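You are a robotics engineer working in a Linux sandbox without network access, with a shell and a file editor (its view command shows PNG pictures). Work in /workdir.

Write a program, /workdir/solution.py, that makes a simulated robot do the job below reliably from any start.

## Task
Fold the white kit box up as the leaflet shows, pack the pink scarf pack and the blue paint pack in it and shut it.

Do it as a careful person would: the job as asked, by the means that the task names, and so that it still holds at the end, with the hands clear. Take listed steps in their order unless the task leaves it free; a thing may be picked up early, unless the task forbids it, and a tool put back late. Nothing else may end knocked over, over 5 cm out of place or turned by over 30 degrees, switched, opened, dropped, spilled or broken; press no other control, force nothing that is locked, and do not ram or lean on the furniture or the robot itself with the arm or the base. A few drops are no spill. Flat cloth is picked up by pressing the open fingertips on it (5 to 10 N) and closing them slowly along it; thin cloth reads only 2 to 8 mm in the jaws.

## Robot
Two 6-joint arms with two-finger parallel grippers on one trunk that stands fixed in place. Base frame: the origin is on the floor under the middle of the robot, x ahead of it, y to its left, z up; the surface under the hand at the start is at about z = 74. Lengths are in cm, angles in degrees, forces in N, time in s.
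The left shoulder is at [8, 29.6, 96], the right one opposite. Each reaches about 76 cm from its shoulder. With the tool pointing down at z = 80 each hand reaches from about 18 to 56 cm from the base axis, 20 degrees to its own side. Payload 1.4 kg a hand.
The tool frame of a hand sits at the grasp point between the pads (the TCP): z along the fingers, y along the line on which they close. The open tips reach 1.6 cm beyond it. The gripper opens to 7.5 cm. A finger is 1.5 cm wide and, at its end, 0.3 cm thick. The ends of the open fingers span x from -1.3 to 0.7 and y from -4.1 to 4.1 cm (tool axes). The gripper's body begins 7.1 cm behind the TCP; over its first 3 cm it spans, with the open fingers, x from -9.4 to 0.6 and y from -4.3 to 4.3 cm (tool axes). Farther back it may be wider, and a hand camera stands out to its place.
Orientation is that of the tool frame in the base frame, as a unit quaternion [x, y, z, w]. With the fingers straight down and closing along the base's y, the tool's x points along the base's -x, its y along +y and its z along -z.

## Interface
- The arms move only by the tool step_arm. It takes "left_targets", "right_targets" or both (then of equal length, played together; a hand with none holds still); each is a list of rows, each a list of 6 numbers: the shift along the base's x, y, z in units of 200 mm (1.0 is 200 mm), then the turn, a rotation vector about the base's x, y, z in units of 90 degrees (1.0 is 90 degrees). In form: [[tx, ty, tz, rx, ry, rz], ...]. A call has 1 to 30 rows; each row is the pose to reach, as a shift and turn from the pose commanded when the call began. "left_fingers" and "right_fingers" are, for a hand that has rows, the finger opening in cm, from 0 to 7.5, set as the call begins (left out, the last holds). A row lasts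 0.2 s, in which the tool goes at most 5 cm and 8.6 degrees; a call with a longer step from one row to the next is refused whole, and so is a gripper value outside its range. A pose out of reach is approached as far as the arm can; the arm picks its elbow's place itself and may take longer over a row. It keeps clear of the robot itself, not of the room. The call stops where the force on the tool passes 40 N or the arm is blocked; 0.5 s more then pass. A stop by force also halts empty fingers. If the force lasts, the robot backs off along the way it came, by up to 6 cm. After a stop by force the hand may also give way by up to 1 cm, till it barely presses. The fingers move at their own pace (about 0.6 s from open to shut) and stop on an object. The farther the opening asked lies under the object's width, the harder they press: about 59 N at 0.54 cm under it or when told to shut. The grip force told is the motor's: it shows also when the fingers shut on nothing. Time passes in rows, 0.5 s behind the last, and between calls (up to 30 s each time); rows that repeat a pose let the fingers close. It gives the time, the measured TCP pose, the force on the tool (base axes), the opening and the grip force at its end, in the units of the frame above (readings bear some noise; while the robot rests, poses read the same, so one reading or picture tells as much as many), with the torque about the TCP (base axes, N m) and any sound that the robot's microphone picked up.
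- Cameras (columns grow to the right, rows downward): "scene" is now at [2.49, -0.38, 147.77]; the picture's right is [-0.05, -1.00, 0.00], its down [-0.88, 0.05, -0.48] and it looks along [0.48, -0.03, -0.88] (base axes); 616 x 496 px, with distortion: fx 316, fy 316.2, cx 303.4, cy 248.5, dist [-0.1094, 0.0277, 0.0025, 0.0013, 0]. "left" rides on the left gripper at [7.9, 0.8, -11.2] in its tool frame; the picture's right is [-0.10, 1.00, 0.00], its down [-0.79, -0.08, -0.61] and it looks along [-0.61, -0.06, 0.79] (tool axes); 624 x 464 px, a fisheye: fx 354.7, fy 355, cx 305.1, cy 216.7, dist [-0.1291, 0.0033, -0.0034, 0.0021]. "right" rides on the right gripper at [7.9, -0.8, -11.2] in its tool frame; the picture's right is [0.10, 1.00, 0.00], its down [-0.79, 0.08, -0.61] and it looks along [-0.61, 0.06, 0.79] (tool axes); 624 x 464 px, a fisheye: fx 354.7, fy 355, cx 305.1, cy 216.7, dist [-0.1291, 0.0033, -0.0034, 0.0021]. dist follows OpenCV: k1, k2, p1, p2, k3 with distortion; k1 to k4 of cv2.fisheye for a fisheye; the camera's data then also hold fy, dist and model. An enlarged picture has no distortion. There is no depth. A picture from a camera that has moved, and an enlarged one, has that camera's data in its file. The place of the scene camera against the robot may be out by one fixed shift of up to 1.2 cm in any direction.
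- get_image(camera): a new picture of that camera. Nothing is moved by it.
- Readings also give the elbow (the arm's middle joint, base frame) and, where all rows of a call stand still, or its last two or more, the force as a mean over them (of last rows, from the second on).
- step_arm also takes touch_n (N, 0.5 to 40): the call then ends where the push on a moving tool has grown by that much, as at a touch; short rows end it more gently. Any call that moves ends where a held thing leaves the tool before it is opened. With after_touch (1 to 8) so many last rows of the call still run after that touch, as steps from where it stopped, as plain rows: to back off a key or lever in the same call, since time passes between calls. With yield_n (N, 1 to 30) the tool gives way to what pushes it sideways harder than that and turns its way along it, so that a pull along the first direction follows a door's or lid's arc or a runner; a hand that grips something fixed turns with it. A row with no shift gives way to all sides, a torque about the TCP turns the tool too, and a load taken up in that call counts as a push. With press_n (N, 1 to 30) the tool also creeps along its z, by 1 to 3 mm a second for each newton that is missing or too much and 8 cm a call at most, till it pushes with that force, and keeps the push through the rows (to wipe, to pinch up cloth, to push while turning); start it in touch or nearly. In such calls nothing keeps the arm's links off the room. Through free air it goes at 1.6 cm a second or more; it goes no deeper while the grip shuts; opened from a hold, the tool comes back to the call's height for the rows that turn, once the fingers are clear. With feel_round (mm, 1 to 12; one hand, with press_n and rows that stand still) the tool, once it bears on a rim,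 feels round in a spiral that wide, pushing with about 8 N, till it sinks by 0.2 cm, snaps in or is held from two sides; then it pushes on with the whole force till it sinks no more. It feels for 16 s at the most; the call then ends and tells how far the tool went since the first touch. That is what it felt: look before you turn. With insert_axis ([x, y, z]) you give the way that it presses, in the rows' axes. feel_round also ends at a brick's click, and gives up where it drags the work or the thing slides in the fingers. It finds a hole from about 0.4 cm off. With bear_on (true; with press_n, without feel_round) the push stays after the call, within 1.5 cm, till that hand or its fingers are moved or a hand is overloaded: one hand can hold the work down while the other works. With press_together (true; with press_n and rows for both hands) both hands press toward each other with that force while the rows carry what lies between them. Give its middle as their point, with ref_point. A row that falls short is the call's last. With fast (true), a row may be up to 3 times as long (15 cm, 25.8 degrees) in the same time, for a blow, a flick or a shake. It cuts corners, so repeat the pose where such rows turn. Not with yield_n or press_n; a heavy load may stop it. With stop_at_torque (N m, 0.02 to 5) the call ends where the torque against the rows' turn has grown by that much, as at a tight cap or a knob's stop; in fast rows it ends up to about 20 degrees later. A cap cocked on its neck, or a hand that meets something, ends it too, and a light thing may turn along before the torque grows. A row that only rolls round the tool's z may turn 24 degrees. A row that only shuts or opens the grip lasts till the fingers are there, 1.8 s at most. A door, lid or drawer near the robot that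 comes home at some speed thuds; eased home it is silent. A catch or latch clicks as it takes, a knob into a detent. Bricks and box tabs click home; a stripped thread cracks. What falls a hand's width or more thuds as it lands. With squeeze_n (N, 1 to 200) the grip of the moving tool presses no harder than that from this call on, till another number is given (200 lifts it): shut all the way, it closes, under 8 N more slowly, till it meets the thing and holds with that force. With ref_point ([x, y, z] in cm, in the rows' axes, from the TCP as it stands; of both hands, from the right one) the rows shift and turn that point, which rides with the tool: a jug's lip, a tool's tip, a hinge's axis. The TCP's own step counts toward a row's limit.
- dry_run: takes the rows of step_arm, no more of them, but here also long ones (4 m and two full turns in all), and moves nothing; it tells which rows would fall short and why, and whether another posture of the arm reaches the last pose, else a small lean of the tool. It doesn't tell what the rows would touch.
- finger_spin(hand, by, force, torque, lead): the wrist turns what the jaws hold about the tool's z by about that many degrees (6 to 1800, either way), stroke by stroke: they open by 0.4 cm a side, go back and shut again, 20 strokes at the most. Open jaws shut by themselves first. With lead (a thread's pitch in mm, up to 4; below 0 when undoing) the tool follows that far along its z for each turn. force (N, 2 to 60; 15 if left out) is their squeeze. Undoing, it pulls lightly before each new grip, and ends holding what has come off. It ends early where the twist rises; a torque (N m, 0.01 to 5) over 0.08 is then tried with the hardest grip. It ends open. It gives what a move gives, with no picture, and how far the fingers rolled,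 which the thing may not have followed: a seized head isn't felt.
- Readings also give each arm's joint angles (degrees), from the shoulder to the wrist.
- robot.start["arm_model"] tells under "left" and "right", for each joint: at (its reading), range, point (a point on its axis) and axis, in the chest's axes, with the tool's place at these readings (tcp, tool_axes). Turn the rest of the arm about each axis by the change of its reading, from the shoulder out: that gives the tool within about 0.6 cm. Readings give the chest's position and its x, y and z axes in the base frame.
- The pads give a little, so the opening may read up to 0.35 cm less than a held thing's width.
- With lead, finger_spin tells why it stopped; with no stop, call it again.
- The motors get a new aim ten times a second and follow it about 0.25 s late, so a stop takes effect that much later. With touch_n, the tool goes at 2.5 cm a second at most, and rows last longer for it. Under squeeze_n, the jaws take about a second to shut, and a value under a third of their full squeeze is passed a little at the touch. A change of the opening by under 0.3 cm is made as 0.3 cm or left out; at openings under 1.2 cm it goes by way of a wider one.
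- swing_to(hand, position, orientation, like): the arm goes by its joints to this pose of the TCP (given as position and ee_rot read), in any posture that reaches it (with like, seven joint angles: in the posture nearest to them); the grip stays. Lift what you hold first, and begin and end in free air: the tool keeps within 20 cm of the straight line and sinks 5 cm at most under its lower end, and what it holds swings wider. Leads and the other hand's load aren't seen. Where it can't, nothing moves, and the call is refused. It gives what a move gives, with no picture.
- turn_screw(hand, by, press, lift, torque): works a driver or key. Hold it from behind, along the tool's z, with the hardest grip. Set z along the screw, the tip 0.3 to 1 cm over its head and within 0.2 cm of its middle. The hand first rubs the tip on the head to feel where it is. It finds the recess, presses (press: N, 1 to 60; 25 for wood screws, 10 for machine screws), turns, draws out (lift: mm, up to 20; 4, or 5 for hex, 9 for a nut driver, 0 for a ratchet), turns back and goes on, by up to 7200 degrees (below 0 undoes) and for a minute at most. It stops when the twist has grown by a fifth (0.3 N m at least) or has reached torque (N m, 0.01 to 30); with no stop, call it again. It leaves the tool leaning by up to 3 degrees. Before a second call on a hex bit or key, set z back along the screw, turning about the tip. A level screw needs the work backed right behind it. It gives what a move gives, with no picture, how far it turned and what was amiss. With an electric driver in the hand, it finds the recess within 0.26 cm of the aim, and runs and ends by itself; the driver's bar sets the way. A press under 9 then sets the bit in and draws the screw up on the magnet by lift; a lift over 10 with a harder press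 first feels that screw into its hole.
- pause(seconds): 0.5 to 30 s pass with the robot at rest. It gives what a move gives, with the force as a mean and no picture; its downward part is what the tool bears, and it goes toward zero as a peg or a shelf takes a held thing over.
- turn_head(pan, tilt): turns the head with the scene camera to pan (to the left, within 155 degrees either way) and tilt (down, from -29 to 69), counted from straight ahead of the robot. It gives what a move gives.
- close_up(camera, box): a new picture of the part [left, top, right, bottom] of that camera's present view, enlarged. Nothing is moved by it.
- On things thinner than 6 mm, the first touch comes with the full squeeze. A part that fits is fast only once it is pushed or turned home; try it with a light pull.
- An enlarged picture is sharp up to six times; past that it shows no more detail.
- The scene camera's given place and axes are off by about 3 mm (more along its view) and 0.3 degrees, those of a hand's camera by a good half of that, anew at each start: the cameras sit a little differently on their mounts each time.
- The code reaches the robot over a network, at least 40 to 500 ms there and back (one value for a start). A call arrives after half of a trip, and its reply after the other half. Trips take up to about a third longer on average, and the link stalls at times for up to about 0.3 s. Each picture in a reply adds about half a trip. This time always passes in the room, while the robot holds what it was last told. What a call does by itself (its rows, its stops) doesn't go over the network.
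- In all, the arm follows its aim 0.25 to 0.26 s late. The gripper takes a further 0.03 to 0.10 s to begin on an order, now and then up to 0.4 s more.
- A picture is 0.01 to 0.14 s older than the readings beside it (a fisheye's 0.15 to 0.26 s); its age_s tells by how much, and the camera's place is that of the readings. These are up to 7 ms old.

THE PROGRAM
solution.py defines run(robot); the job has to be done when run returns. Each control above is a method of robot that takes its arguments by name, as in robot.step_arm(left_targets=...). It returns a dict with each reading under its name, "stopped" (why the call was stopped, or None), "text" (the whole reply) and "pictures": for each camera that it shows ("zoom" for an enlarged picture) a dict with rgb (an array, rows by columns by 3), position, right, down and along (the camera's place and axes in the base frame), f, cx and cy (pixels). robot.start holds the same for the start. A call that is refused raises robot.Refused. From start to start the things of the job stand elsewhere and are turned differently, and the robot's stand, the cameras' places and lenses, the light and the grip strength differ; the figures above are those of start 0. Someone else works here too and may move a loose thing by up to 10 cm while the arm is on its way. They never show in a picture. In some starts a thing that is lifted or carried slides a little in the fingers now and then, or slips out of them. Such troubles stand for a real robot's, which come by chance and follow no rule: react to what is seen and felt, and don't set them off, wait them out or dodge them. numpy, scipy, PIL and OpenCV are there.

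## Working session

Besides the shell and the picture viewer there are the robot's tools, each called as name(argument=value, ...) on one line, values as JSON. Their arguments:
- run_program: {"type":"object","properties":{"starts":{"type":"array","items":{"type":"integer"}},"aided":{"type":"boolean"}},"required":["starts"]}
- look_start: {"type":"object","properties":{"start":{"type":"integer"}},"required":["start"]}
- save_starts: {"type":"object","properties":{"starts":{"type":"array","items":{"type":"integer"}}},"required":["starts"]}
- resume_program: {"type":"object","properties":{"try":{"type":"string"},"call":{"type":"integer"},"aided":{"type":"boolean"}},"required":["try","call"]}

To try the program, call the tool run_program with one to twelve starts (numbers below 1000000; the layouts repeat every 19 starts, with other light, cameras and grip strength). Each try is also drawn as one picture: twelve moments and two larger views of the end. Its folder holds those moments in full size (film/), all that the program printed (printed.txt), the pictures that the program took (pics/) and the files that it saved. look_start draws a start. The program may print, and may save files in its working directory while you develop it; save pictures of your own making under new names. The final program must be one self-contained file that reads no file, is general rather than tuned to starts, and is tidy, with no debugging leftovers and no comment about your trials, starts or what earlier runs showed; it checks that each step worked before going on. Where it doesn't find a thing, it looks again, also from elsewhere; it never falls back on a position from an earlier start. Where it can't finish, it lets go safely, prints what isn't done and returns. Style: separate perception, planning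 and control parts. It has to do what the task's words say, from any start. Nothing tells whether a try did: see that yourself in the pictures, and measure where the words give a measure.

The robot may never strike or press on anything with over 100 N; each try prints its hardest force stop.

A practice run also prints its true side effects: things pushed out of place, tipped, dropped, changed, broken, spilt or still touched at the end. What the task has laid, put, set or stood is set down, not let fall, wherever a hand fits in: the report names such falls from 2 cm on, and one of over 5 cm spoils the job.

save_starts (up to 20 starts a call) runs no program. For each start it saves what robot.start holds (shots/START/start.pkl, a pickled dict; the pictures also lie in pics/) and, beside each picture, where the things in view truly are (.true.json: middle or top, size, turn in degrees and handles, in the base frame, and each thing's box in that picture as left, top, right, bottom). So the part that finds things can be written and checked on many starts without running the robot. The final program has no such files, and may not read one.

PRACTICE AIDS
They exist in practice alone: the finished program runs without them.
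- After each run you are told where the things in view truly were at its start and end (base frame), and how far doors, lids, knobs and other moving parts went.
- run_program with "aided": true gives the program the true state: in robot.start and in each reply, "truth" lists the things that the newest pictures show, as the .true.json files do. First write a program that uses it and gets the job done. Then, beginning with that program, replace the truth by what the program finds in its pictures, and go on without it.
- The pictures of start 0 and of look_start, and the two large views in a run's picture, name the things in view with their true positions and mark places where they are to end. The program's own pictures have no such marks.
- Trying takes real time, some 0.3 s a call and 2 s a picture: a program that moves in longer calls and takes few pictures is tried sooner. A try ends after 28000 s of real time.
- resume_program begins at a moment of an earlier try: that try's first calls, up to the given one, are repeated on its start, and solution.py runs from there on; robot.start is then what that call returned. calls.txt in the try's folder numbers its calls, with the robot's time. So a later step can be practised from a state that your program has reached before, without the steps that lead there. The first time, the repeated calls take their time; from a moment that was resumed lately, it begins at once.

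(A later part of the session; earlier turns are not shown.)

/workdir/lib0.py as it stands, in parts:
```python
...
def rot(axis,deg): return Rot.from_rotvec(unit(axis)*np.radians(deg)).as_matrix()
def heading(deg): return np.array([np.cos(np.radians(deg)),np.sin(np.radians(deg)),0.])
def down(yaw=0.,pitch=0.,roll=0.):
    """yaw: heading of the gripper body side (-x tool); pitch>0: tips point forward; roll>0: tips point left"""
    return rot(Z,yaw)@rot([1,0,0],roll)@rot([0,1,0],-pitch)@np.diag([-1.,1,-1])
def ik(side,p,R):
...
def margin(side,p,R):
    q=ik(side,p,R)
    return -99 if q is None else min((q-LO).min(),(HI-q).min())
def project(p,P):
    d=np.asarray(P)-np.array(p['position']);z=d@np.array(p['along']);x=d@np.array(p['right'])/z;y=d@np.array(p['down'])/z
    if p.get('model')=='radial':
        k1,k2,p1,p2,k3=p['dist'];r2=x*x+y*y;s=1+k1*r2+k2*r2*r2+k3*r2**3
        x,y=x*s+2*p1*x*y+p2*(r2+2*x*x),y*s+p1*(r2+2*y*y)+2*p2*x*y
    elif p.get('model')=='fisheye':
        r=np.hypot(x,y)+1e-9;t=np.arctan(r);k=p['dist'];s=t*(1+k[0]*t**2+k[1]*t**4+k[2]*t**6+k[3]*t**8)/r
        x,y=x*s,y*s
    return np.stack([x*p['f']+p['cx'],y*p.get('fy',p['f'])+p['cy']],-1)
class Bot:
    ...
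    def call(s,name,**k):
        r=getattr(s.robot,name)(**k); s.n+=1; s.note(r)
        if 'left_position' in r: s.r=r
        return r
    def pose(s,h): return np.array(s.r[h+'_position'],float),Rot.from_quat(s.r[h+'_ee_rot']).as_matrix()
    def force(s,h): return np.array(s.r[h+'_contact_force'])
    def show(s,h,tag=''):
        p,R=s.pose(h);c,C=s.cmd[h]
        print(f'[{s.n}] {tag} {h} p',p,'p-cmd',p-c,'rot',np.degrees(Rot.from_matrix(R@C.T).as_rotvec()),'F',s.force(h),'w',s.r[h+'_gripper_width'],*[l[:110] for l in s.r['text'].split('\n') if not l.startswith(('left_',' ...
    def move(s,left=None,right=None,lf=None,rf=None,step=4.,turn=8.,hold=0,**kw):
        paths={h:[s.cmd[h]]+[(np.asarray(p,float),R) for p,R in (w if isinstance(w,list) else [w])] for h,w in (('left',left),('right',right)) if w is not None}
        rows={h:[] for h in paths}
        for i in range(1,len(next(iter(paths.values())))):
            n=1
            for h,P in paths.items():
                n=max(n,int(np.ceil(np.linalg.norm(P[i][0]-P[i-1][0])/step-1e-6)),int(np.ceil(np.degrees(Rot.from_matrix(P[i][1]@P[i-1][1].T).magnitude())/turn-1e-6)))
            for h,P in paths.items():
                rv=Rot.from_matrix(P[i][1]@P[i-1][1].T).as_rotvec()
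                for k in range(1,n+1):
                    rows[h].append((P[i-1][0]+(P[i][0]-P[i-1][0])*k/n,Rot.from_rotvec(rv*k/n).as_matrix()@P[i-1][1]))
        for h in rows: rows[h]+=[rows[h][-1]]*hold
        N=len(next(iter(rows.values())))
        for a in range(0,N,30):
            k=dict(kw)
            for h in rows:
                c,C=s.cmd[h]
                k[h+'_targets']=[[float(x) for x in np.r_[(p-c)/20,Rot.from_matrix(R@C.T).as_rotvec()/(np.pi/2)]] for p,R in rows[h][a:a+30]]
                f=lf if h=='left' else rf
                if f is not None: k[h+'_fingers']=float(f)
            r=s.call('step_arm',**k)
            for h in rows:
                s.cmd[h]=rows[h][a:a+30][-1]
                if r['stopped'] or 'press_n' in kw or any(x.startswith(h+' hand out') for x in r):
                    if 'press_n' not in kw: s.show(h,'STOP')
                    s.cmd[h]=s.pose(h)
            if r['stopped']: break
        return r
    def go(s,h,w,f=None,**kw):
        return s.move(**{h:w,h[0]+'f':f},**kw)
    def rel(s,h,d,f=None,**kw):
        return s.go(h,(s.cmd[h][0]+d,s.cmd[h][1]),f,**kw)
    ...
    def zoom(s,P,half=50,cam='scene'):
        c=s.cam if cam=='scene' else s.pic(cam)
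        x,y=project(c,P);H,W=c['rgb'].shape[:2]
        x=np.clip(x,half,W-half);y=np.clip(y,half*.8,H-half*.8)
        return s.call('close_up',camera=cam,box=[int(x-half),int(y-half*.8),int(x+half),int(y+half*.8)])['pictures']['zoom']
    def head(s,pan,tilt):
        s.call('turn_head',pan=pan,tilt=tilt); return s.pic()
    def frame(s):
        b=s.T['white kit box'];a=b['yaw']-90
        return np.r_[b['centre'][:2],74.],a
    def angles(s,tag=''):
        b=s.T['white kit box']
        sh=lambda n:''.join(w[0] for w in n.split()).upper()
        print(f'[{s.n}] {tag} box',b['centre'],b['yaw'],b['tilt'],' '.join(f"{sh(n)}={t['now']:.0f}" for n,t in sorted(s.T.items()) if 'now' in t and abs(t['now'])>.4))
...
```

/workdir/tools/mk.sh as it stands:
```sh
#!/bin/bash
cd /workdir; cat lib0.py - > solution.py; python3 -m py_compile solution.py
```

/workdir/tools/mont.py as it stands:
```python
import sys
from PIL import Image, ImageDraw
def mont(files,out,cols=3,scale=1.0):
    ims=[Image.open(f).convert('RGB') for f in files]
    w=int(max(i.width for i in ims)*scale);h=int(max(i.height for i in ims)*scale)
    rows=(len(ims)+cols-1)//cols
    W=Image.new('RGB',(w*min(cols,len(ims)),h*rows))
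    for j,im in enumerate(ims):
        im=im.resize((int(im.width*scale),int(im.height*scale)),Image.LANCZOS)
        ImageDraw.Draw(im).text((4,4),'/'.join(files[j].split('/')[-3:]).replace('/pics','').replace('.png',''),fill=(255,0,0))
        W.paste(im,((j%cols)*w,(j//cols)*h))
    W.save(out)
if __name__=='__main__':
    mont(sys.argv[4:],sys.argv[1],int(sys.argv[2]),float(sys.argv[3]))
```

```bash
cd /workdir; tools/mk.sh <<'E'
def exp(b):
    c,a=b.frame();u=heading(a);v=heading(a+90)
    B=lambda x,y,z:c+x*u+y*v+z*Z
    def st(tag=''):
        p,R=b.pose('left');t=p+R@[0,3.75,1.6]-c;e=p-b.cmd['left'][0];F=b.force('left')
        print(f'[{b.n}]',tag,'tip',np.array([t@u,t@v,t[2]]),'lag',np.array([e@u,e@v,e[2]]),'F',np.array([F@u,F@v,F[2]]))
    b.head(-8,62)
    R=down(a-20,10)
    b.move(right=(B(-2,-3,3),R),rf=0)
    b.move(right=(B(-2,-3,-0.5),R),step=1);b.show('right')
    for tilt in [20,40,58]:
        L=down(a,0,-tilt)
        tip=L@[0,3.75,1.6]
        print(tilt,margin('left',B(0,15,0)-tip,L))
        b.move(left=(B(0,15,5)-tip,L),lf=7.5)
        b.move(left=(B(0,15,1.2)-tip,L))
        b.move(left=(B(0,15,-.3)-tip,L),step=.5);st('down')
        b.rel('left',Z*(b.pose('left')[0][2]-.05-b.cmd['left'][0][2]));st('ease')
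        for i in range(4):
            b.rel('left',-.7*v,step=.25);st()
            if i%2: b.zoom(B(0,14,1),45);b.angles()
        b.rel('left',-.2*v+1.5*Z,step=.25);st();b.zoom(B(0,14,1),45);b.angles()
        b.rel('left',4*v,step=1)
E
```

```text
(no output)
```

run_program(starts=[13], aided=true)

```text
start 13: the program ran to its end; ended at 42 s after 43 calls; force stops 1, the hardest at 40 N; side effects: none; picture: runs/007_start13/film.png
truly, at the start (base frame, cm): white kit box middle [43.2, -8.0, 74.1], turned 135.0 degrees; pink scarf pack middle [57.3, 15.2, 75.0], turned 109.0 degrees; white kit box inside top [43.1, -8.1, 74.3], turned 135.0 degrees; blue paint pack middle [69.4, 18.1, 74.9], turned 127.0 degrees; white kit box back wall middle [35.6, -15.6, 74.1], turned to -0.0 degrees (shut 90.0, open 0.0); white kit box right back ear middle [27.7, -7.7, 74.1], turned to 0.0 degrees (shut 90.0, open 0.0); white kit box lid middle [28.5, -22.9, 74.1], turned to 0.0 degrees (shut 90.0, open 0.0); white kit box right lid wing middle [21.0, -16.0, 74.1], turned to 0.0 degrees (shut 90.0, open 0.0); white kit box right side middle [35.2, -0.1, 74.1], turned to 0.0 degrees (shut 90.0, open 0.0); white kit box right front ear middle [42.8, 7.5, 74.1], turned to -0.0 degrees (shut 90.0, open 0.0); white kit box left back ear middle [43.7, -23.5, 74.1], turned to 0.0 degrees (shut 90.0, open 0.0); white kit box left lid wing middle [35.5, -30.3, 74.1], turned to 0.0 degrees (shut 90.0, open 0.0); white kit box lid flap middle [21.6, -29.8, 74.1], turned to 0.0 degrees (shut 90.0, open 0.0); white kit box left side middle [51.2, -15.9, 74.1], turned to 0.0 degrees (shut 90.0, open 0.0); white kit box front wall middle [50.7, -0.4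, 74.1], turned to -0.0 degrees (shut 90.0, open 0.0); white kit box wall top middle [52.8, 1.7, 74.1], turned to -0.0 degrees (shut 90.0, open 0.0)
truly, at the end (base frame, cm): white kit box middle [44.2, -9.0, 74.2], turned 133.0 degrees; pink scarf pack middle [57.3, 15.2, 75.0], turned 109.0 degrees; white kit box inside top [44.1, -9.1, 74.3], turned 133.0 degrees; blue paint pack middle [69.4, 18.1, 74.9], turned 127.0 degrees; white kit box right side middle [36.5, -0.8, 74.2], turned to 0.8 degrees (shut 90.0, open 0.0); white kit box back wall middle [36.4, -16.4, 74.2], turned to -0.0 degrees (shut 90.0, open 0.0); white kit box left side middle [51.9, -17.2, 74.2], turned to 0.0 degrees (shut 90.0, open 0.0); white kit box left back ear middle [44.1, -24.5, 74.2], turned to 0.0 degrees (shut 90.0, open 0.0); white kit box front wall middle [52.0, -1.7, 74.2], turned to 0.0 degrees (shut 90.0, open 0.0); white kit box right back ear middle [28.7, -8.2, 74.2], turned to 0.0 degrees (shut 90.0, open 0.0); white kit box right front ear middle [44.4, 6.5, 74.2], turned to -0.0 degrees (shut 90.0, open 0.0); white kit box wall top middle [54.1, 0.3, 74.2], turned to -0.0 degrees (shut 90.0, open 0.0); white kit box left front ear middle [59.7, -9.8, 74.2], turned to 0.0 degrees (shut 90.0, open 0.0); white kit box inner wall middle [56.2, 2.2, 74.2], turned to -0.0 degrees (shut 90.0, open 0.0); white kit box lid middle [28.9, -23.3, 74.1], turned to 0.0 degrees (shut 90.0, open 0.0); white kit box left lid wing middle [35.6, -31.0, 74.2], turned to 0.0 degrees (shut 90.0, open 0.0)
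truly, parts that move: white kit box back wall turns from 90 (shut) to 0 (open) degrees: -0 at the start, -0 to -0 on the way, -0 at the end; white kit box right back ear turns from 90 (shut) to 0 (open) degrees: 0 at the start, 0 to 0 on the way, 0 at the end; white kit box lid turns from 90 (shut) to 0 (open) degrees: 0 at the start, 0 to 0 on the way, 0 at the end; white kit box right lid wing turns from 90 (shut) to 0 (open) degrees: 0 at the start, 0 to 0 on the way, 0 at the end; white kit box right side turns from 90 (shut) to 0 (open) degrees: 0 at the start, 0 to 0.8 on the way, 0.8 at the end; white kit box right front ear turns from 90 (shut) to 0 (open) degrees: -0 at the start, -0 to -0 on the way, -0 at the end; white kit box left back ear turns from 90 (shut) to 0 (open) degrees: 0 at the start, 0 to 0 on the way, 0 at the end; white kit box left lid wing turns from 90 (shut) to 0 (open) degrees: 0 at the start, 0 to 0 on the way, 0 at the end
[4]  right p [ 44.   -11.5   75.86] p-cmd [0.09 0.04 2.36] rot [-0.08 -0.12  0.02] F [-3.2 -0.6 11.8] w 0.0
20 33.80136171631396
[7] down tip [-0.06 14.87  0.36] lag [-0.05 -0.11  0.68] F [-0.28  1.13  5.6 ]
[8] ease tip [ 0.01 14.83  0.45] lag [ 0.01 -0.14  0.14] F [-1.27 -2.4  -2.8 ]
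[9]  tip [-0.08 14.29  0.53] lag [-0.08  0.01  0.22] F [-0.21  2.05 -0.1 ]
[10]  tip [ 0.07 13.6   0.45] lag [0.06 0.02 0.14] F [-0.14  6.36  1.8 ]
[11]  box [43.2, -8.0, 74.1] 135.0 0 
[12]  tip [-0.05 13.42  0.41] lag [-0.05  0.49  0.04] F [0.21 2.62 0.9 ]
[13]  tip [-0.03 13.41  0.39] lag [-0.03  1.11 -0.05] F [1.06 3.75 3.5 ]
[14]  box [43.2, -8.0, 74.1] 135.0 0 
[15]  tip [ 0.05 12.71  1.37] lag [ 0.04  0.64 -0.53] F [ 0.49  0.07 -1.4 ]
[16]  box [43.2, -8.0, 74.1] 135.0 0 RS=1
40 33.69611889353342
[20] down tip [-0.09 14.98  0.59] lag [-0.08 -0.    0.89] F [-0.    9.05 11.1 ]
[21] ease tip [-0.11 14.98  0.63] lag [-0.1 -0.   0.1] F [-0.07  1.48  0.9 ]
[22]  tip [-0.13 14.95  0.61] lag [-0.11  0.58  0.03] F [0.85 5.66 6.7 ]
[23]  tip [-0.03 14.28  0.64] lag [-0.01  0.6   0.06] F [0.64 3.32 3.7 ]
[24]  box [43.2, -8.0, 74.1] 135.0 0 RS=1
[25] STOP left p [34.67  0.48 78.29] p-cmd [-0.71  0.66  0.11] rot [ 0.22  0.59 -0.41] F [-0.5  0.1  0.5] w 7.5 stops so far: 1, the hardest at 40 N stopped in row 2 (left hand): the force on the tool passed its limit at 40 N (the readings are from after the 
[25]  tip [-0.04 13.91  0.67] lag [0. 0. 0.] F [-0.28  0.42  0.5 ]
[26]  tip [-0.03 13.31  0.68] lag [0.01 0.09 0.  ] F [-0.    2.55  1.3 ]
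[27]  box [43.3, -8.1, 74.2] 135.0 0 RS=1
[28]  tip [-0.02 13.19  1.88] lag [ 0.01  0.16 -0.3 ] F [ 0.42 -0.28 -1.1 ]
[29]  box [43.3, -8.1, 74.2] 135.0 0 RS=1
58 15.48209738000783
[33] down tip [-0.08 14.7   0.78] lag [-0.06 -0.15  1.1 ] F [0.35 4.88 7.8 ]
[34] ease tip [-0.1  14.96  0.86] lag [-0.07 -0.    0.11] F [ 0.99 -0.42 -7.3 ]
[35]  tip [-0.09 14.74  0.84] lag [-0.06  0.43  0.09] F [-0.78  5.59  1.7 ]
[36]  tip [ 0.   13.75  0.85] lag [0.01 0.15 0.1 ] F [-0.    1.84  1.1 ]
[37]  box [43.3, -8.1, 74.2] 135.0 0 RS=1
[38]  tip [ 0.05 12.95  0.93] lag [0.07 0.08 0.18] F [0.35 2.05 1.6 ]
[39]  tip [-0.04 12.19  0.84] lag [-0.04  0.01  0.09] F [0.21 1.2  1.9 ]
[40]  box [44.2, -9.0, 74.2] 133.0 0 RS=1
[41]  tip [-0.03 12.02  2.06] lag [-0.04  0.01 -0.19] F [ 0.21 -0.78 -0.8 ]
[42]  box [44.2, -9.0, 74.2] 133.0 0 RS=1
```

```bash
cd /workdir; tools/mk.sh <<'E'
def exp(b):
    c,a=b.frame();u=heading(a);v=heading(a+90)
    B=lambda x,y,z:c+x*u+y*v+z*Z
    def st(tag=''):
        p,R=b.pose('left');t=p+R@[0,3.75,1.6]-c;e=p-b.cmd['left'][0];F=b.force('left')
        print(f'[{b.n}]',tag,'tip',np.array([t@u,t@v,t[2]]),'lag',np.array([e@u,e@v,e[2]]),'F',np.array([F@u,F@v,F[2]]))
    def zz():
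        b.call('close_up',camera='left',box=[340,120,460,210]);b.angles()
    b.head(-8,62)
    R=down(a-20,10)
    b.move(right=(B(-2,-4,3),R),rf=0)
    b.move(right=(B(-2,-4,-1.5),R),step=1);b.show('right')
    for tilt in [4]:
        L=down(a,0,-tilt)
        tip=L@[0,3.75,1.6]
        print(tilt,margin('left',B(0,15,0)-tip,L))
        b.move(left=(B(0,15,5)-tip,L),lf=7.5)
        b.move(left=(B(0,15,1.2)-tip,L))
        b.move(left=(B(0,15,-.3)-tip,L),step=.5);st('down')
        b.rel('left',Z*(b.pose('left')[0][2]-.15-b.cmd['left'][0][2]));st('ease');zz()
        for i in range(4):
            b.rel('left',-1*v,step=.25);st()
            if i%2: zz()
        for i in range(6):
            b.rel('left',-.1*v+.4*Z,step=.1);st();zz()
E
```

```text
(no output)
```

run_program(starts=[13], aided=true)

```text
start 13: the program ran to its end; ended at 26 s after 27 calls; force stops 0; side effects: kit box is still touched; picture: runs/008_start13/film.png
truly, at the start (base frame, cm): white kit box middle [43.2, -8.0, 74.1], turned 135.0 degrees; pink scarf pack middle [57.3, 15.2, 75.0], turned 109.0 degrees; white kit box inside top [43.1, -8.1, 74.3], turned 135.0 degrees; blue paint pack middle [69.4, 18.1, 74.9], turned 127.0 degrees; white kit box back wall middle [35.6, -15.6, 74.1], turned to -0.0 degrees (shut 90.0, open 0.0); white kit box right back ear middle [27.7, -7.7, 74.1], turned to 0.0 degrees (shut 90.0, open 0.0); white kit box lid middle [28.5, -22.9, 74.1], turned to 0.0 degrees (shut 90.0, open 0.0); white kit box right lid wing middle [21.0, -16.0, 74.1], turned to 0.0 degrees (shut 90.0, open 0.0); white kit box right side middle [35.2, -0.1, 74.1], turned to 0.0 degrees (shut 90.0, open 0.0); white kit box right front ear middle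 [42.8, 7.5, 74.1], turned to -0.0 degrees (shut 90.0, open 0.0); white kit box left back ear middle [43.7, -23.5, 74.1], turned to 0.0 degrees (shut 90.0, open 0.0); white kit box left lid wing middle [35.5, -30.3, 74.1], turned to 0.0 degrees (shut 90.0, open 0.0); white kit box lid flap middle [21.6, -29.8, 74.1], turned to 0.0 degrees (shut 90.0, open 0.0); white kit box left side middle [51.2, -15.9, 74.1], turned to 0.0 degrees (shut 90.0, open 0.0); white kit box front wall middle [50.7, -0.4, 74.1], turned to -0.0 degrees (shut 90.0, open 0.0); white kit box wall top middle [52.8, 1.7, 74.1], turned to -0.0 degrees (shut 90.0, open 0.0)
truly, at the end (base frame, cm): white kit box middle [43.2, -8.0, 74.1], turned 135.0 degrees; pink scarf pack middle [57.3, 15.2, 75.0], turned 109.0 degrees; white kit box inside top [43.1, -8.1, 74.3], turned 135.0 degrees; blue paint pack middle [69.4, 18.1, 74.9], turned 127.0 degrees; white kit box right side middle [35.2, -0.1, 74.2], turned to 0.0 degrees (shut 90.0, open 0.0); white kit box left side middle [51.2, -15.9, 74.1], turned to 0.0 degrees (shut 90.0, open 0.0); white kit box back wall middle [35.7, -15.6, 74.1], turned to 0.1 degrees (shut 90.0, open 0.0); white kit box right front ear middle [42.8, 7.5, 74.2], turned to -0.0 degrees (shut 90.0, open 0.0); white kit box left back ear middle [43.7, -23.4, 74.2], turned to 0.0 degrees (shut 90.0, open 0.0); white kit box right back ear middle [27.7, -7.7, 74.2], turned to 0.0 degrees (shut 90.0, open 0.0); white kit box front wall middle [50.7, -0.3, 74.2], turned to -0.0 degrees (shut 90.0, open 0.0); white kit box left front ear middle [58.7, -8.2, 74.2], turned to -0.0 degrees (shut 90.0, open 0.0); white kit box wall top middle [52.8, 1.7, 74.2], turned to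 -0.0 degrees (shut 90.0, open 0.0); white kit box inner wall middle [54.8, 3.7, 74.2], turned to -0.0 degrees (shut 90.0, open 0.0); white kit box lid middle [28.5, -22.9, 74.2], turned to -0.0 degrees (shut 90.0, open 0.0); white kit box left lid wing middle [35.5, -30.2, 74.1], turned to 0.0 degrees (shut 90.0, open 0.0)
truly, parts that move: white kit box back wall turns from 90 (shut) to 0 (open) degrees: -0 at the start, -0 to 0.1 on the way, 0.1 at the end; white kit box right back ear turns from 90 (shut) to 0 (open) degrees: 0 at the start, 0 to 0 on the way, 0 at the end; white kit box lid turns from 90 (shut) to 0 (open) degrees: 0 at the start, 0 to 0 on the way, -0 at the end; white kit box right lid wing turns from 90 (shut) to 0 (open) degrees: 0 at the start, 0 to 0 on the way, 0 at the end; white kit box right side turns from 90 (shut) to 0 (open) degrees: 0 at the start, 0 to 0.9 on the way, 0 at the end; white kit box right front ear turns from 90 (shut) to 0 (open) degrees: -0 at the start, -0 to -0 on the way, -0 at the end; white kit box left back ear turns from 90 (shut) to 0 (open) degrees: 0 at the start, 0 to 0 on the way, 0 at the end; white kit box left lid wing turns from 90 (shut) to 0 (open) degrees: 0 at the start, 0 to 0 on the way, 0 at the end
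[4]  right p [ 44.59 -12.15  75.79] p-cmd [-0.02  0.09  3.29] rot [-0.24  0.07  0.04] F [-4.  -1.  16.2] w 0.0
4 33.37627381854689
[7] down tip [-0.09 14.88  0.17] lag [-0.08 -0.11  0.49] F [-0.57  3.25  3.2 ]
[8] ease tip [-0.06 14.88  0.22] lag [-0.05 -0.11  0.2 ] F [-0.85 -0.71  0.3 ]
[9]  box [43.2, -8.0, 74.1] 135.0 0 
[10]  tip [-0.05 14.27  0.22] lag [-0.04  0.26  0.17] F [-0.07  1.2   1.5 ]
[11]  tip [-0.05 13.49  0.24] lag [-0.04  0.47  0.16] F [-0.07  7.14  1.9 ]
[12]  box [43.2, -8.0, 74.1] 135.0 0 
[13]  tip [-0.03 13.45  0.5 ] lag [-0.03  1.37  0.29] F [-0.57  4.24  1.9 ]
[14]  tip [ 0.01 12.27  0.48] lag [0.01 1.2  0.29] F [0.35 4.17 2.4 ]
[15]  box [43.2, -8.0, 74.1] 135.0 0 
[16]  tip [ 0.13 11.18  0.61] lag [0.13 0.27 0.15] F [1.06 1.77 0.3 ]
[17]  box [43.2, -8.0, 74.1] 135.0 0 
[18]  tip [ 0.09 10.83  0.84] lag [0.09 0.03 0.01] F [-0.49  1.77 -0.5 ]
[19]  box [43.2, -8.0, 74.1] 135.0 0 
[20]  tip [ 0.05 10.86  1.05] lag [ 0.05  0.16 -0.19] F [0.21 1.63 0.  ]
[21]  box [43.2, -8.0, 74.1] 135.0 0 
[22]  tip [ 0.02 10.78  1.31] lag [ 0.03  0.17 -0.35] F [ 0.28  3.25 -1.3 ]
[23]  box [43.2, -8.0, 74.1] 135.0 0 
[24]  tip [-0.02 10.69  1.63] lag [-0.01  0.18 -0.43] F [ 0.07  0.35 -1.4 ]
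[25]  box [43.2, -8.0, 74.1] 135.0 0 
[26]  tip [-0.01 10.65  2.09] lag [ 0.01  0.24 -0.38] F [-0.07  0.35 -1.  ]
[27]  box [43.2, -8.0, 74.1] 135.0 0
```

```bash
cd /workdir; P=runs/008_start13/pics; python3 tools/mont.py /tmp/a.png 3 0.8 $(ls $P/0*zoom.png | head -3)
```

```text
(no output)
```

View /tmp/a.png

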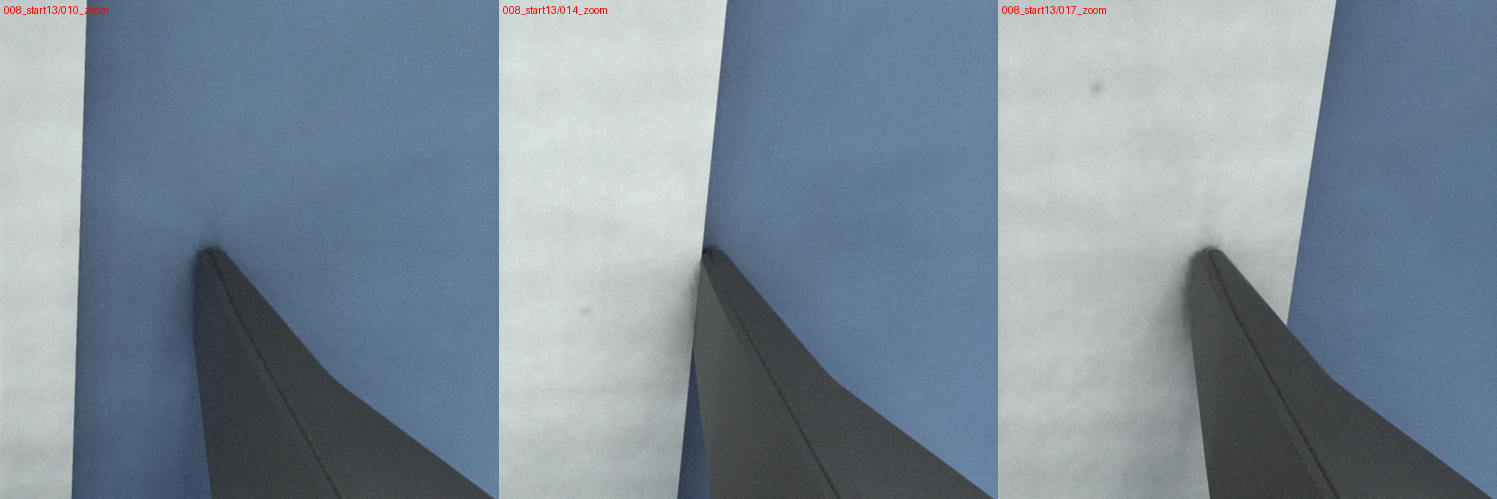

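```bash
cd /workdir; tools/mk.sh <<'E'
def exp(b):
    c,a=b.frame();u=heading(a);v=heading(a+90)
    B=lambda x,y,z:c+x*u+y*v+z*Z
    def st(tag=''):
        p,R=b.pose('left');t=p+R@[0,3.75,1.6]-c;e=p-b.cmd['left'][0];F=b.force('left')
        print(f'[{b.n}]',tag,'tip',np.array([t@u,t@v,t[2]]),'lag',np.array([e@u,e@v,e[2]]),'F',np.array([F@u,F@v,F[2]]),b.T['right side']['now'])
    def zz():
        b.call('close_up',camera='left',box=[300,90,500,240]);b.angles()
    b.head(-8,62)
    R=down(a-20,10)
    b.move(right=(B(-2,-4,3),R),rf=0)
    b.move(right=(B(-2,-4,-2.5),R),step=1);b.show('right')
    for tilt,push,sp in [(18,3,1.),(28,2.5,1.),(28,3,.15)]:
        L=down(a,0,-tilt)
        tip=L@[0,3.75,1.6]
        print(tilt,push,sp)
        b.move(left=(B(0,14.5,3)-tip,L),lf=7.5)
        b.move(left=(B(0,14.5,-.3)-tip,L),step=.5)
        b.rel('left',Z*(b.pose('left')[0][2]-.12-b.cmd['left'][0][2]))
        b.rel('left',-1.5*v,step=.2);st('in')
        b.rel('left',-(push-.6)*v-.1*Z,step=.2);st('push')
        b.rel('left',-.2*v+1.*Z,step=sp);st('up');zz()
        b.rel('left',-.3*v+1.2*Z,step=sp);st('up');zz()
        b.rel('left',5*v+Z,step=1)
E
```

```text
(no output)
```

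run_program(starts=[13], aided=true)

```text
start 13: the program ran to its end; ended at 47 s after 34 calls; force stops 0; side effects: kit box is still touched; picture: runs/009_start13/film.png
truly, at the start (base frame, cm): white kit box middle [43.2, -8.0, 74.1], turned 135.0 degrees; pink scarf pack middle [57.3, 15.2, 75.0], turned 109.0 degrees; white kit box inside top [43.1, -8.1, 74.3], turned 135.0 degrees; blue paint pack middle [69.4, 18.1, 74.9], turned 127.0 degrees; white kit box back wall middle [35.6, -15.6, 74.1], turned to -0.0 degrees (shut 90.0, open 0.0); white kit box right back ear middle [27.7, -7.7, 74.1], turned to 0.0 degrees (shut 90.0, open 0.0); white kit box lid middle [28.5, -22.9, 74.1], turned to 0.0 degrees (shut 90.0, open 0.0); white kit box right lid wing middle [21.0, -16.0, 74.1], turned to 0.0 degrees (shut 90.0, open 0.0); white kit box right side middle [35.2, -0.1, 74.1], turned to 0.0 degrees (shut 90.0, open 0.0); white kit box right front ear middle [42.8, 7.5, 74.1], turned to -0.0 degrees (shut 90.0, open 0.0); white kit box left back ear middle [43.7, -23.5, 74.1], turned to 0.0 degrees (shut 90.0, open 0.0); white kit box left lid wing middle [35.5, -30.3, 74.1], turned to 0.0 degrees (shut 90.0, open 0.0); white kit box lid flap middle [21.6, -29.8, 74.1], turned to 0.0 degrees (shut 90.0, open 0.0); white kit box left side middle [51.2, -15.9, 74.1], turned to 0.0 degrees (shut 90.0, open 0.0); white kit box front wall middle [50.7, -0.4, 74.1], turned to -0.0 degrees (shut 90.0, open 0.0); white kit box wall top middle [52.8, 1.7, 74.1], turned to -0.0 degrees (shut 90.0, open 0.0)
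truly, at the end (base frame, cm): white kit box middle [43.2, -8.0, 74.1], turned 135.0 degrees; pink scarf pack middle [57.3, 15.2, 75.0], turned 109.0 degrees; white kit box inside top [43.1, -8.1, 74.3], turned 135.0 degrees; blue paint pack middle [69.4, 18.1, 74.9], turned 127.0 degrees; white kit box right side middle [35.3, -0.1, 74.2], turned to 1.0 degrees (shut 90.0, open 0.0); white kit box left side middle [51.2, -15.9, 74.1], turned to 0.1 degrees (shut 90.0, open 0.0); white kit box back wall middle [35.7, -15.6, 74.1], turned to 0.1 degrees (shut 90.0, open 0.0); white kit box left back ear middle [43.7, -23.4, 74.2], turned to 0.1 degrees (shut 90.0, open 0.0); white kit box right front ear middle [42.8, 7.5, 74.2], turned to -0.0 degrees (shut 90.0, open 0.0); white kit box right back ear middle [27.8, -7.7, 74.2], turned to 0.0 degrees (shut 90.0, open 0.0); white kit box front wall middle [50.8, -0.3, 74.2], turned to -0.0 degrees (shut 90.0, open 0.0); white kit box left front ear middle [58.8, -8.2, 74.2], turned to -0.0 degrees (shut 90.0, open 0.0); white kit box wall top middle [52.8, 1.7, 74.2], turned to -0.0 degrees (shut 90.0, open 0.0); white kit box inner wall middle [54.8, 3.7, 74.2], turned to -0.0 degrees (shut 90.0, open 0.0); white kit box lid middle [28.5, -22.9, 74.2], turned to -0.1 degrees (shut 90.0, open 0.0); white kit box left lid wing middle [35.5, -30.2, 74.2], turned to 0.0 degrees (shut 90.0, open 0.0)
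truly, parts that move: white kit box back wall turns from 90 (shut) to 0 (open) degrees: -0 at the start, -0 to 0.1 on the way, 0.1 at the end; white kit box right back ear turns from 90 (shut) to 0 (open) degrees: 0 at the start, 0 to 0 on the way, 0 at the end; white kit box lid turns from 90 (shut) to 0 (open) degrees: 0 at the start, -0.1 to 0 on the way, -0.1 at the end; white kit box right lid wing turns from 90 (shut) to 0 (open) degrees: 0 at the start, 0 to 0 on the way, 0 at the end; white kit box right side turns from 90 (shut) to 0 (open) degrees: 0 at the start, 0 to 3 on the way, 1 at the end; white kit box right front ear turns from 90 (shut) to 0 (open) degrees: -0 at the start, -0 to -0 on the way, -0 at the end; white kit box left back ear turns from 90 (shut) to 0 (open) degrees: 0 at the start, 0 to 0.1 on the way, 0.1 at the end; white kit box left lid wing turns from 90 (shut) to 0 (open) degrees: 0 at the start, 0 to 0 on the way, 0 at the end
[4]  right p [ 44.66 -12.18  75.72] p-cmd [0.05 0.06 4.22] rot [-0.21 -0.03  0.01] F [-6.6 -2.3 20.7] w 0.0
18 3 1.0
[8] in tip [ 0.   13.45  0.44] lag [-0.    0.41  0.18] F [0.92 1.48 1.3 ] 0.0
[9] push tip [-0.05 13.33  0.3 ] lag [-0.05  2.49 -0.12] F [1.48 6.01 5.5 ] 0.0
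[10] up tip [-0.04 13.31  0.54] lag [-0.06  2.66 -0.9 ] F [0.85 7.35 0.5 ] 2.0
[11]  box [43.2, -8.0, 74.1] 135.0 0 RS=2
[12] up tip [ 0.16 10.99  1.67] lag [ 0.14  0.79 -0.76] F [ 1.98 -4.1  -3.2 ] 0.9
[13]  box [43.2, -8.0, 74.1] 135.0 0 RS=1
28 2.5 1.0
[18] in tip [ 0.02 13.43  0.49] lag [0.03 0.41 0.12] F [0.21 2.05 2.3 ] 0.9
[19] push tip [-0.02 13.34  0.42] lag [-0.01  2.02 -0.02] F [1.06 8.13 8.6 ] 0.7
[20] up tip [-0.02 13.31  0.52] lag [-0.03  2.17 -0.93] F [-0.21  5.3   1.6 ] 1.0
[21]  box [43.2, -8.0, 74.1] 135.0 0 RS=1
[22] up tip [ 0.03 12.02  1.54] lag [ 0.02  1.26 -1.04] F [ 1.13 -0.85 -3.9 ] 1.3
[23]  box [43.2, -8.0, 74.1] 135.0 0 RS=1
28 3 0.15
[28] in tip [ 0.02 13.45  0.47] lag [0.03 0.41 0.1 ] F [0.28 3.54 3.3 ] 1.3
[29] push tip [ 0.04 13.33  0.39] lag [ 0.05  2.46 -0.08] F [ 1.63  8.13 10.1 ] 1.1
[30] up tip [ 0.03 13.28  0.46] lag [ 0.04  2.6  -1.02] F [1.91 7.28 4.2 ] 1.1
[31]  box [43.2, -8.0, 74.1] 135.0 0 RS=1
[32] up tip [ 0.03 13.25  0.72] lag [-0.    2.83 -2.01] F [ 1.2   3.04 -1.6 ] 3.0
[33]  box [43.2, -8.0, 74.1] 135.0 0 RS=3
```

```bash
cd /workdir; python3 - <<'E'
s=open('lib0.py').read()
s=s.replace("""            if r['stopped']: break""","""            s.log[-1]['cmd']=dict(s.cmd)
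            if r['stopped']: break""")
s=s.replace("def project(p,P):","""def fk(side,q):
    sg=1 if side=='left' else -1
    r=heading(-sg*q[0]); n=np.cross(Z,r)
    e=lambda a:r*np.cos(np.radians(a))+Z*np.sin(np.radians(a))
    P0=np.array([6,30*sg,96.]);P1=P0+2*r;P2=P1+26.4*e(90-q[1]);P3=P2+25.23*e(103.77-q[1]-q[2])
    d=e(90-q[1]-q[2]-q[3]);W=P3+7.4*d;a=np.cross(d,n)
    z=rot(a,sg*(q[4]-90))@d;x=rot(z,-sg*q[5])@-a
    R=np.stack([x,np.cross(z,x),z],1)
    return W-R@[-4.4,0,-16.63],R,np.array([P0,P1,P2,P3,W,W]),np.array([-sg*Z,n,n,n,sg*a,-sg*z])
def project(p,P):""")
open('lib0.py','w').write(s)
E
tools/mk.sh <<'E'
def exp(b):
    c,a=b.frame();u=heading(a);v=heading(a+90)
    B=lambda x,y,z:c+x*u+y*v+z*Z
    b.head(-8,62)
    for h,P,R in [('right',B(-2,-4,0),down(a-20,10)),('left',B(0,4,0),down(a-80,20))]:
        b.go(h,(P+4*Z,R),0)
        b.go(h,(P-2.5*Z,R),step=1);b.show(h)
        for d in [[2,0,0],[0,2,0],[-2,0,0],[0,-2,0],[0,0,-1.5],[0,0,1.5]]:
            b.go(h,(P-2.5*Z+d,R),step=.7);b.show(h)
        for d in [[1,0,0],[0,1,0],[0,0,1]]:
            for sg in [1,-1]:
                b.go(h,(P-2.5*Z,rot(d,5*sg)@R),turn=3)
        b.go(h,(P+4*Z,R))
        for d in [[3,0,0],[0,3,0],[-3,0,0],[0,-3,0],[0,0,3],[0,0,0]]:
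            b.go(h,(P+4*Z+d,R));b.show(h,'free')
        b.go(h,(np.array([28,-35 if h=='right' else 30,95]),down(0,10)))
E
```

```text
(no output)
```

run_program(starts=[13], aided=true)

```text
start 13: the program ran to its end; ended at 60 s after 46 calls; force stops 0; side effects: none; picture: runs/010_start13/film.png
truly, at the start (base frame, cm): white kit box middle [43.2, -8.0, 74.1], turned 135.0 degrees; pink scarf pack middle [57.3, 15.2, 75.0], turned 109.0 degrees; white kit box inside top [43.1, -8.1, 74.3], turned 135.0 degrees; blue paint pack middle [69.4, 18.1, 74.9], turned 127.0 degrees; white kit box back wall middle [35.6, -15.6, 74.1], turned to -0.0 degrees (shut 90.0, open 0.0); white kit box right back ear middle [27.7, -7.7, 74.1], turned to 0.0 degrees (shut 90.0, open 0.0); white kit box lid middle [28.5, -22.9, 74.1], turned to 0.0 degrees (shut 90.0, open 0.0); white kit box right lid wing middle [21.0, -16.0, 74.1], turned to 0.0 degrees (shut 90.0, open 0.0); white kit box right side middle [35.2, -0.1, 74.1], turned to 0.0 degrees (shut 90.0, open 0.0); white kit box right front ear middle [42.8, 7.5, 74.1], turned to -0.0 degrees (shut 90.0, open 0.0); white kit box left back ear middle [43.7, -23.5, 74.1], turned to 0.0 degrees (shut 90.0, open 0.0); white kit box left lid wing middle [35.5, -30.3, 74.1], turned to 0.0 degrees (shut 90.0, open 0.0); white kit box lid flap middle [21.6, -29.8, 74.1], turned to 0.0 degrees (shut 90.0, open 0.0); white kit box left side middle [51.2, -15.9, 74.1], turned to 0.0 degrees (shut 90.0, open 0.0); white kit box front wall middle [50.7, -0.4, 74.1], turned to -0.0 degrees (shut 90.0, open 0.0); white kit box wall top middle [52.8, 1.7, 74.1], turned to -0.0 degrees (shut 90.0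, open 0.0)
truly, at the end (base frame, cm): white kit box middle [43.3, -8.0, 74.1], turned 135.0 degrees; pink scarf pack middle [57.3, 15.2, 75.0], turned 109.0 degrees; white kit box inside top [43.1, -8.2, 74.3], turned 135.0 degrees; blue paint pack middle [69.4, 18.1, 74.9], turned 127.0 degrees; white kit box lid flap middle [21.7, -29.9, 74.2], turned to 0.0 degrees (shut 90.0, open 0.0); white kit box left lid wing middle [35.6, -30.3, 74.2], turned to 0.0 degrees (shut 90.0, open 0.0); white kit box lid middle [28.6, -22.9, 74.2], turned to -0.0 degrees (shut 90.0, open 0.0); white kit box left back ear middle [43.7, -23.5, 74.2], turned to 0.1 degrees (shut 90.0, open 0.0); white kit box right lid wing middle [21.1, -16.0, 74.2], turned to 0.0 degrees (shut 90.0, open 0.0); white kit box back wall middle [35.7, -15.7, 74.2], turned to 0.0 degrees (shut 90.0, open 0.0); white kit box right front ear middle [42.8, 7.5, 74.2], turned to 0.0 degrees (shut 90.0, open 0.0); white kit box right back ear middle [27.8, -7.8, 74.2], turned to 0.1 degrees (shut 90.0, open 0.0); kit box leaflet middle [61.2, -26.5, 87.3], turned -134.0 degrees; white kit box left side middle [51.2, -15.9, 74.2], turned to 0.1 degrees (shut 90.0, open 0.0); white kit box right side middle [35.3, -0.2, 74.2], turned to 0.1 degrees (shut 90.0, open 0.0); white kit box inner wall middle [54.8, 3.7, 74.2], turned to 0.0 degrees (shut 90.0, open 0.0)
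truly, parts that move: white kit box back wall turns from 90 (shut) to 0 (open) degrees: -0 at the start, -0 to 0.1 on the way, 0 at the end; white kit box right back ear turns from 90 (shut) to 0 (open) degrees: 0 at the start, 0 to 0.1 on the way, 0.1 at the end; white kit box lid turns from 90 (shut) to 0 (open) degrees: 0 at the start, -0.1 to 0 on the way, -0 at the end; white kit box right lid wing turns from 90 (shut) to 0 (open) degrees: 0 at the start, 0 to 0 on the way, 0 at the end; white kit box right side turns from 90 (shut) to 0 (open) degrees: 0 at the start, 0 to 0.1 on the way, 0.1 at the end; white kit box right front ear turns from 90 (shut) to 0 (open) degrees: -0 at the start, -0 to -0 on the way, 0 at the end; white kit box left back ear turns from 90 (shut) to 0 (open) degrees: 0 at the start, 0 to 0.1 on the way, 0.1 at the end; white kit box left lid wing turns from 90 (shut) to 0 (open) degrees: 0 at the start, 0 to 0 on the way, 0 at the end
md [1.88 0.19 4.25] rot [-0.9  -3.72 -0.33] F [-1.4  0.  19.4] w 0.0
[8]  right p [ 44.75 -12.44  75.78] p-cmd [0.14 1.8  4.28] rot [ 3.08 -0.02  0.1 ] F [-5.9  0.3 19.3] w 0.0
[9]  right p [ 44.68 -12.07  75.65] p-cmd [0.07 0.17 5.65] rot [0.53 0.83 0.11] F [-6.7 -3.  26.8] w 0.0
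[10]  right p [ 44.7  -12.02  75.89] p-cmd [0.09 0.22 2.89] rot [0.4  0.33 0.21] F [ 2.2  1.5 11.5] w 0.0
[18] free right p [ 47.72 -12.12  78.25] p-cmd [0.11 0.12 0.25] rot [-0.1  -0.47 -0.22] F [-7.4 -2.4  0.9] w 0.0
[19] free right p [44.51 -9.27 77.79] p-cmd [-0.1  -0.03 -0.21] rot [-0.07  0.35  0.04] F [ 4.9  2.2 -0.7] w 0.0
[20] free right p [ 41.53 -12.19  77.84] p-cmd [-0.08  0.05 -0.16] rot [-0.02  0.13  0.04] F [ 6.9  3.2 -2.4] w 0.0
[21] free right p [ 44.53 -15.3   78.11] p-cmd [-0.08 -0.06  0.11] rot [-0.13 -0.37 -0.08] F [-3.8 -0.4 -1.5] w 0.0
[22] free right p [ 44.34 -12.4   80.58] p-cmd [-0.27 -0.16 -0.42] rot [-0.09  0.46  0.04] F [-6.  -3.5 -0.7] w 0.0
[23] free right p [ 44.61 -12.16  78.19] p-cmd [-0.    0.08  0.19] rot [ 0.31 -0.28  0.07] F [-3.6 -2.9  2.2] w 0.0
[26]  left p [40.52 -5.22 76.13] p-cmd [ 0.15 -0.05  4.63] rot [-0.38 -0.17 -0.03] F [-7.9  7.9 18.1] w 0.0
[27]  left p [40.84 -5.09 76.09] p-cmd [-1.53  0.08  4.59] rot [ 0.85  2.92 -0.87] F [-7.7  5.5 19.7] w 0.0
[28]  left p [40.65 -4.96 76.15] p-cmd [ 0.28 -1.79  4.65] rot [-3.01 -0.86 -0.96] F [-3.7  1.6 17.9] w 0.0
[29]  left p [40.22 -5.42 76.19] p-cmd [ 1.85 -0.25  4.69] rot [-0.7  -3.37  0.18] F [-3.4  7.2 17.3] w 0.0
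[30]  left p [40.43 -5.59 76.11] p-cmd [0.06 1.58 4.61] rot [3.39 0.34 0.2 ] F [-5.7  8.1 19.8] w 0.0
[31]  left p [40.61 -5.27 76.03] p-cmd [ 0.24 -0.1   6.03] rot [ 1.14 -0.55 -0.36] F [-5.9  4.  25.8] w 0.0
[32]  left p [40.62 -5.26 76.29] p-cmd [ 0.25 -0.09  3.29] rot [ 0.51 -0.61 -0.37] F [ 1.6 -2.3 11.6] w 0.0
[40] free left p [43.52 -5.41 78.33] p-cmd [ 0.15 -0.24  0.33] rot [-0.37 -0.55 -0.14] F [-8.3  5.8  1.1] w 0.0
[41] free left p [40.38 -2.29 77.79] p-cmd [ 0.01 -0.12 -0.21] rot [ 0.27 -0.02 -0.06] F [ 5.8 -6.9 -3.2] w 0.0
[42] free left p [37.33 -5.09 77.76] p-cmd [-0.04  0.08 -0.24] rot [ 0.    0.18 -0.23] F [-0.8  1.3 -0.9] w 0.0
[43] free left p [40.26 -8.22 78.13] p-cmd [-0.11 -0.05  0.13] rot [-0.34 -0.08 -0.18] F [-5.6  6.3  0.4] w 0.0
[44] free left p [40.43 -5.28 80.88] p-cmd [ 0.06 -0.11 -0.12] rot [-0.01 -0.17 -0.09] F [ 4.2 -5.6 -0.6] w 0.0
[45] free left p [40.42 -5.32 78.3 ] p-cmd [ 0.05 -0.15  0.3 ] rot [-0.24 -0.45  0.02] F [-0.6  0.4  1.9] w 0.0
```

```bash
cd /workdir; python3 - <<'E'
from lib0 import *
L=pickle.load(open('runs/010_start13/log.pkl','rb'))
X=[];Y=[]
for r in L:
    if 'cmd' not in r: continue
    for h in ['left','right']:
        p=np.array(r[h+'_position']);R=Rot.from_quat(r[h+'_ee_rot']).as_matrix()
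        if p[2]>82: continue
        q=ik(h,p,R);qc=ik(h,*r['cmd'][h]);_,_,P,A=fk(h,q)
        tau=np.array([a@(np.cross((p-o)/100,r[h+'_contact_force'])+r[h+'_wrist_torque']) for o,a in zip(P,A)])
        X.append(q-qc);Y.append(tau)
X=np.radians(X);Y=np.array(Y)
print(np.abs(fk(h,q)[0]-p).max())
for j in range(6):
    k=np.polyfit(X[:,j],Y[:,j],1);print(j,k,'res',np.std(Y[:,j]-np.polyval(k,X[:,j])).round(3),'range',np.degrees([X[:,j].min(),X[:,j].max()]))
print(np.c_[np.degrees(X),Y][[1,2,3,4,5,6,7,14,15,16,17,18,19,20]])
E
```

```text
40.29999999999999
0 [64.84 -0.  ] res 0.259 range [-0.73  1.01]
1 [80.19  0.29] res 0.899 range [-6.95  0.85]
2 [104.48   0.32] res 1.259 range [-2.49  0.79]
3 [6.55 0.32] res 1.109 range [-0.52  9.94]
4 [ 9.73 -0.01] res 0.111 range [-2.61  2.64]
5 [10.87  0.  ] res 0.067 range [-1.23  1.41]
[[ 0.16 -5.19 -1.49  6.85  0.21  0.11  0.21 -6.7  -1.29  2.04 -0.03  0.02]
 [ 0.6  -5.05 -1.06  9.94 -0.7   0.76  0.66 -6.39 -1.    2.4  -0.24  0.11]
 [-0.62 -4.95 -1.62  8.68  2.64 -0.91 -0.73 -7.13 -3.04  0.83  0.48 -0.21]
 [ 0.1  -4.91 -2.49  4.44  2.47 -0.06  0.23 -7.35 -3.48  0.34  0.24 -0.05]
 [ 1.01 -5.17 -1.83  5.74 -2.61  1.41  1.06 -6.65 -1.98  1.33 -0.48  0.24]
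 [-0.15 -6.95 -1.94  9.43 -0.86 -0.11  0.1  -9.31 -2.74  1.98 -0.11 -0.03]
 [ 0.03 -3.26 -1.56  4.96 -0.52 -0.1   0.17 -4.98 -3.2  -0.39 -0.09  0.04]
 [ 0.14  0.79 -0.19  0.41  0.27  0.22  0.04  1.24  2.44  1.56  0.02  0.11]
 [ 0.18 -0.3  -0.06 -0.04  0.34  0.34  0.28  0.93  2.42  1.83 -0.04  0.07]
 [-0.01  0.31 -0.03  0.07 -0.11 -0.03 -0.11 -0.65 -1.73 -1.28  0.06 -0.06]
 [ 0.1   0.19  0.09 -0.16 -0.03  0.07 -0.14 -0.38 -2.32 -1.76  0.06  0.04]
 [ 0.07 -0.56  0.73 -0.47  0.28  0.1   0.33  1.18  1.64  0.84 -0.1   0.11]
 [-0.08  0.15  0.79 -0.48 -0.13 -0.1  -0.25  1.29  2.52  1.63  0.08 -0.06]
 [ 0.04 -0.47  0.37 -0.28 -0.17 -0.   -0.46 -0.01  1.24  1.18  0.15 -0.06]]
```

```bash
cd /workdir; python3 - <<'E'
s=open('lib0.py').read()
s=s.replace("def project(p,P):","""KQ=np.array([80,80,80,10,10,10.])
def loaded(side,p,R,F,at=(0,0,1.6)):
    q=ik(side,p,R);_,_,P,A=fk(side,q);c=p+R@at
    tau=np.einsum('ij,ij->i',A,np.cross((c-P)/100,F))
    return fk(side,q+np.degrees(tau/KQ))[:2]
def exerted(side,pose,cmd,at=(0,0,1.6)):
    q=ik(side,*pose);qc=ik(side,*cmd);_,_,P,A=fk(side,q);c=pose[0]+pose[1]@at
    J=np.cross(A,(c-P)/100);w=1/np.array([.6,.9,1.1,.07,.06,.06])
    return np.linalg.lstsq(J*w[:,None],np.radians(qc-q)*KQ*w,rcond=None)[0]
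def project(p,P):""")
open('lib0.py','w').write(s)
E
tools/mk.sh <<'E'
def exp(b):
    c,a=b.frame();u=heading(a);v=heading(a+90)
    B=lambda x,y,z:c+x*u+y*v+z*Z
    M=np.array([u,v,Z]);at=np.array([0,3.75,1.6])
    def st(tag=''):
        p,R=b.pose('left');t=p+R@at-c;F=b.force('left')
        print(f'[{b.n}]',tag,'tip',M@t,'F',-M@F,'Fq',M@exerted('left',(p,R),b.cmd['left'],at),'RS',b.T['right side']['now'],'tilt',b.T['white kit box']['tilt'],np.degrees(np.arcsin(-R[:,2]@v)).round(1))
    b.head(-8,62)
    R=down(a-20,10)
    b.move(right=(B(-2,-1,3),R),rf=0)
    b.move(right=(B(-2,-1,1.9),R))
    b.move(right=loaded('right',B(-2,-1,1.9),R,-18*Z),step=1);b.show('right')
    L=down(a,0,-15)
    def P(y,z,fv=0,fz=0): return loaded('left',B(0,y,z)-L@at,L,fv*v+fz*Z,at)
    b.move(left=P(14.5,3),lf=7.5)
    b.move(left=P(14.5,-.3),step=.5);st()
    z0=(b.pose('left')[0]+b.pose('left')[1]@at)[2]-74+.03
    b.move(left=P(14.5,z0,0,-.5));st()
    b.move(left=P(13.4,z0,-1.5,-1),step=.2);st()
    b.move(left=P(13.4,z0,-7,-2),step=.3);st()
    for fz in [0,1,2,3]:
        b.move(left=P(13.4,z0,-7,fz),step=.3);st()
    for th in [5,10,15,20,30,40]:
        t=np.radians(th);e=np.array([np.cos(t),np.sin(t)]);n=np.array([-e[1],e[0]])
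        b.move(left=P(*(np.array([8.3,z0])+5.1*e),*(-6*e+3*n)),step=.3);st()
    b.call('close_up',camera='left',box=[200,40,560,310])
    b.rel('left',8*v+2*Z,step=1);st()
E
```

```text
(no output)
```

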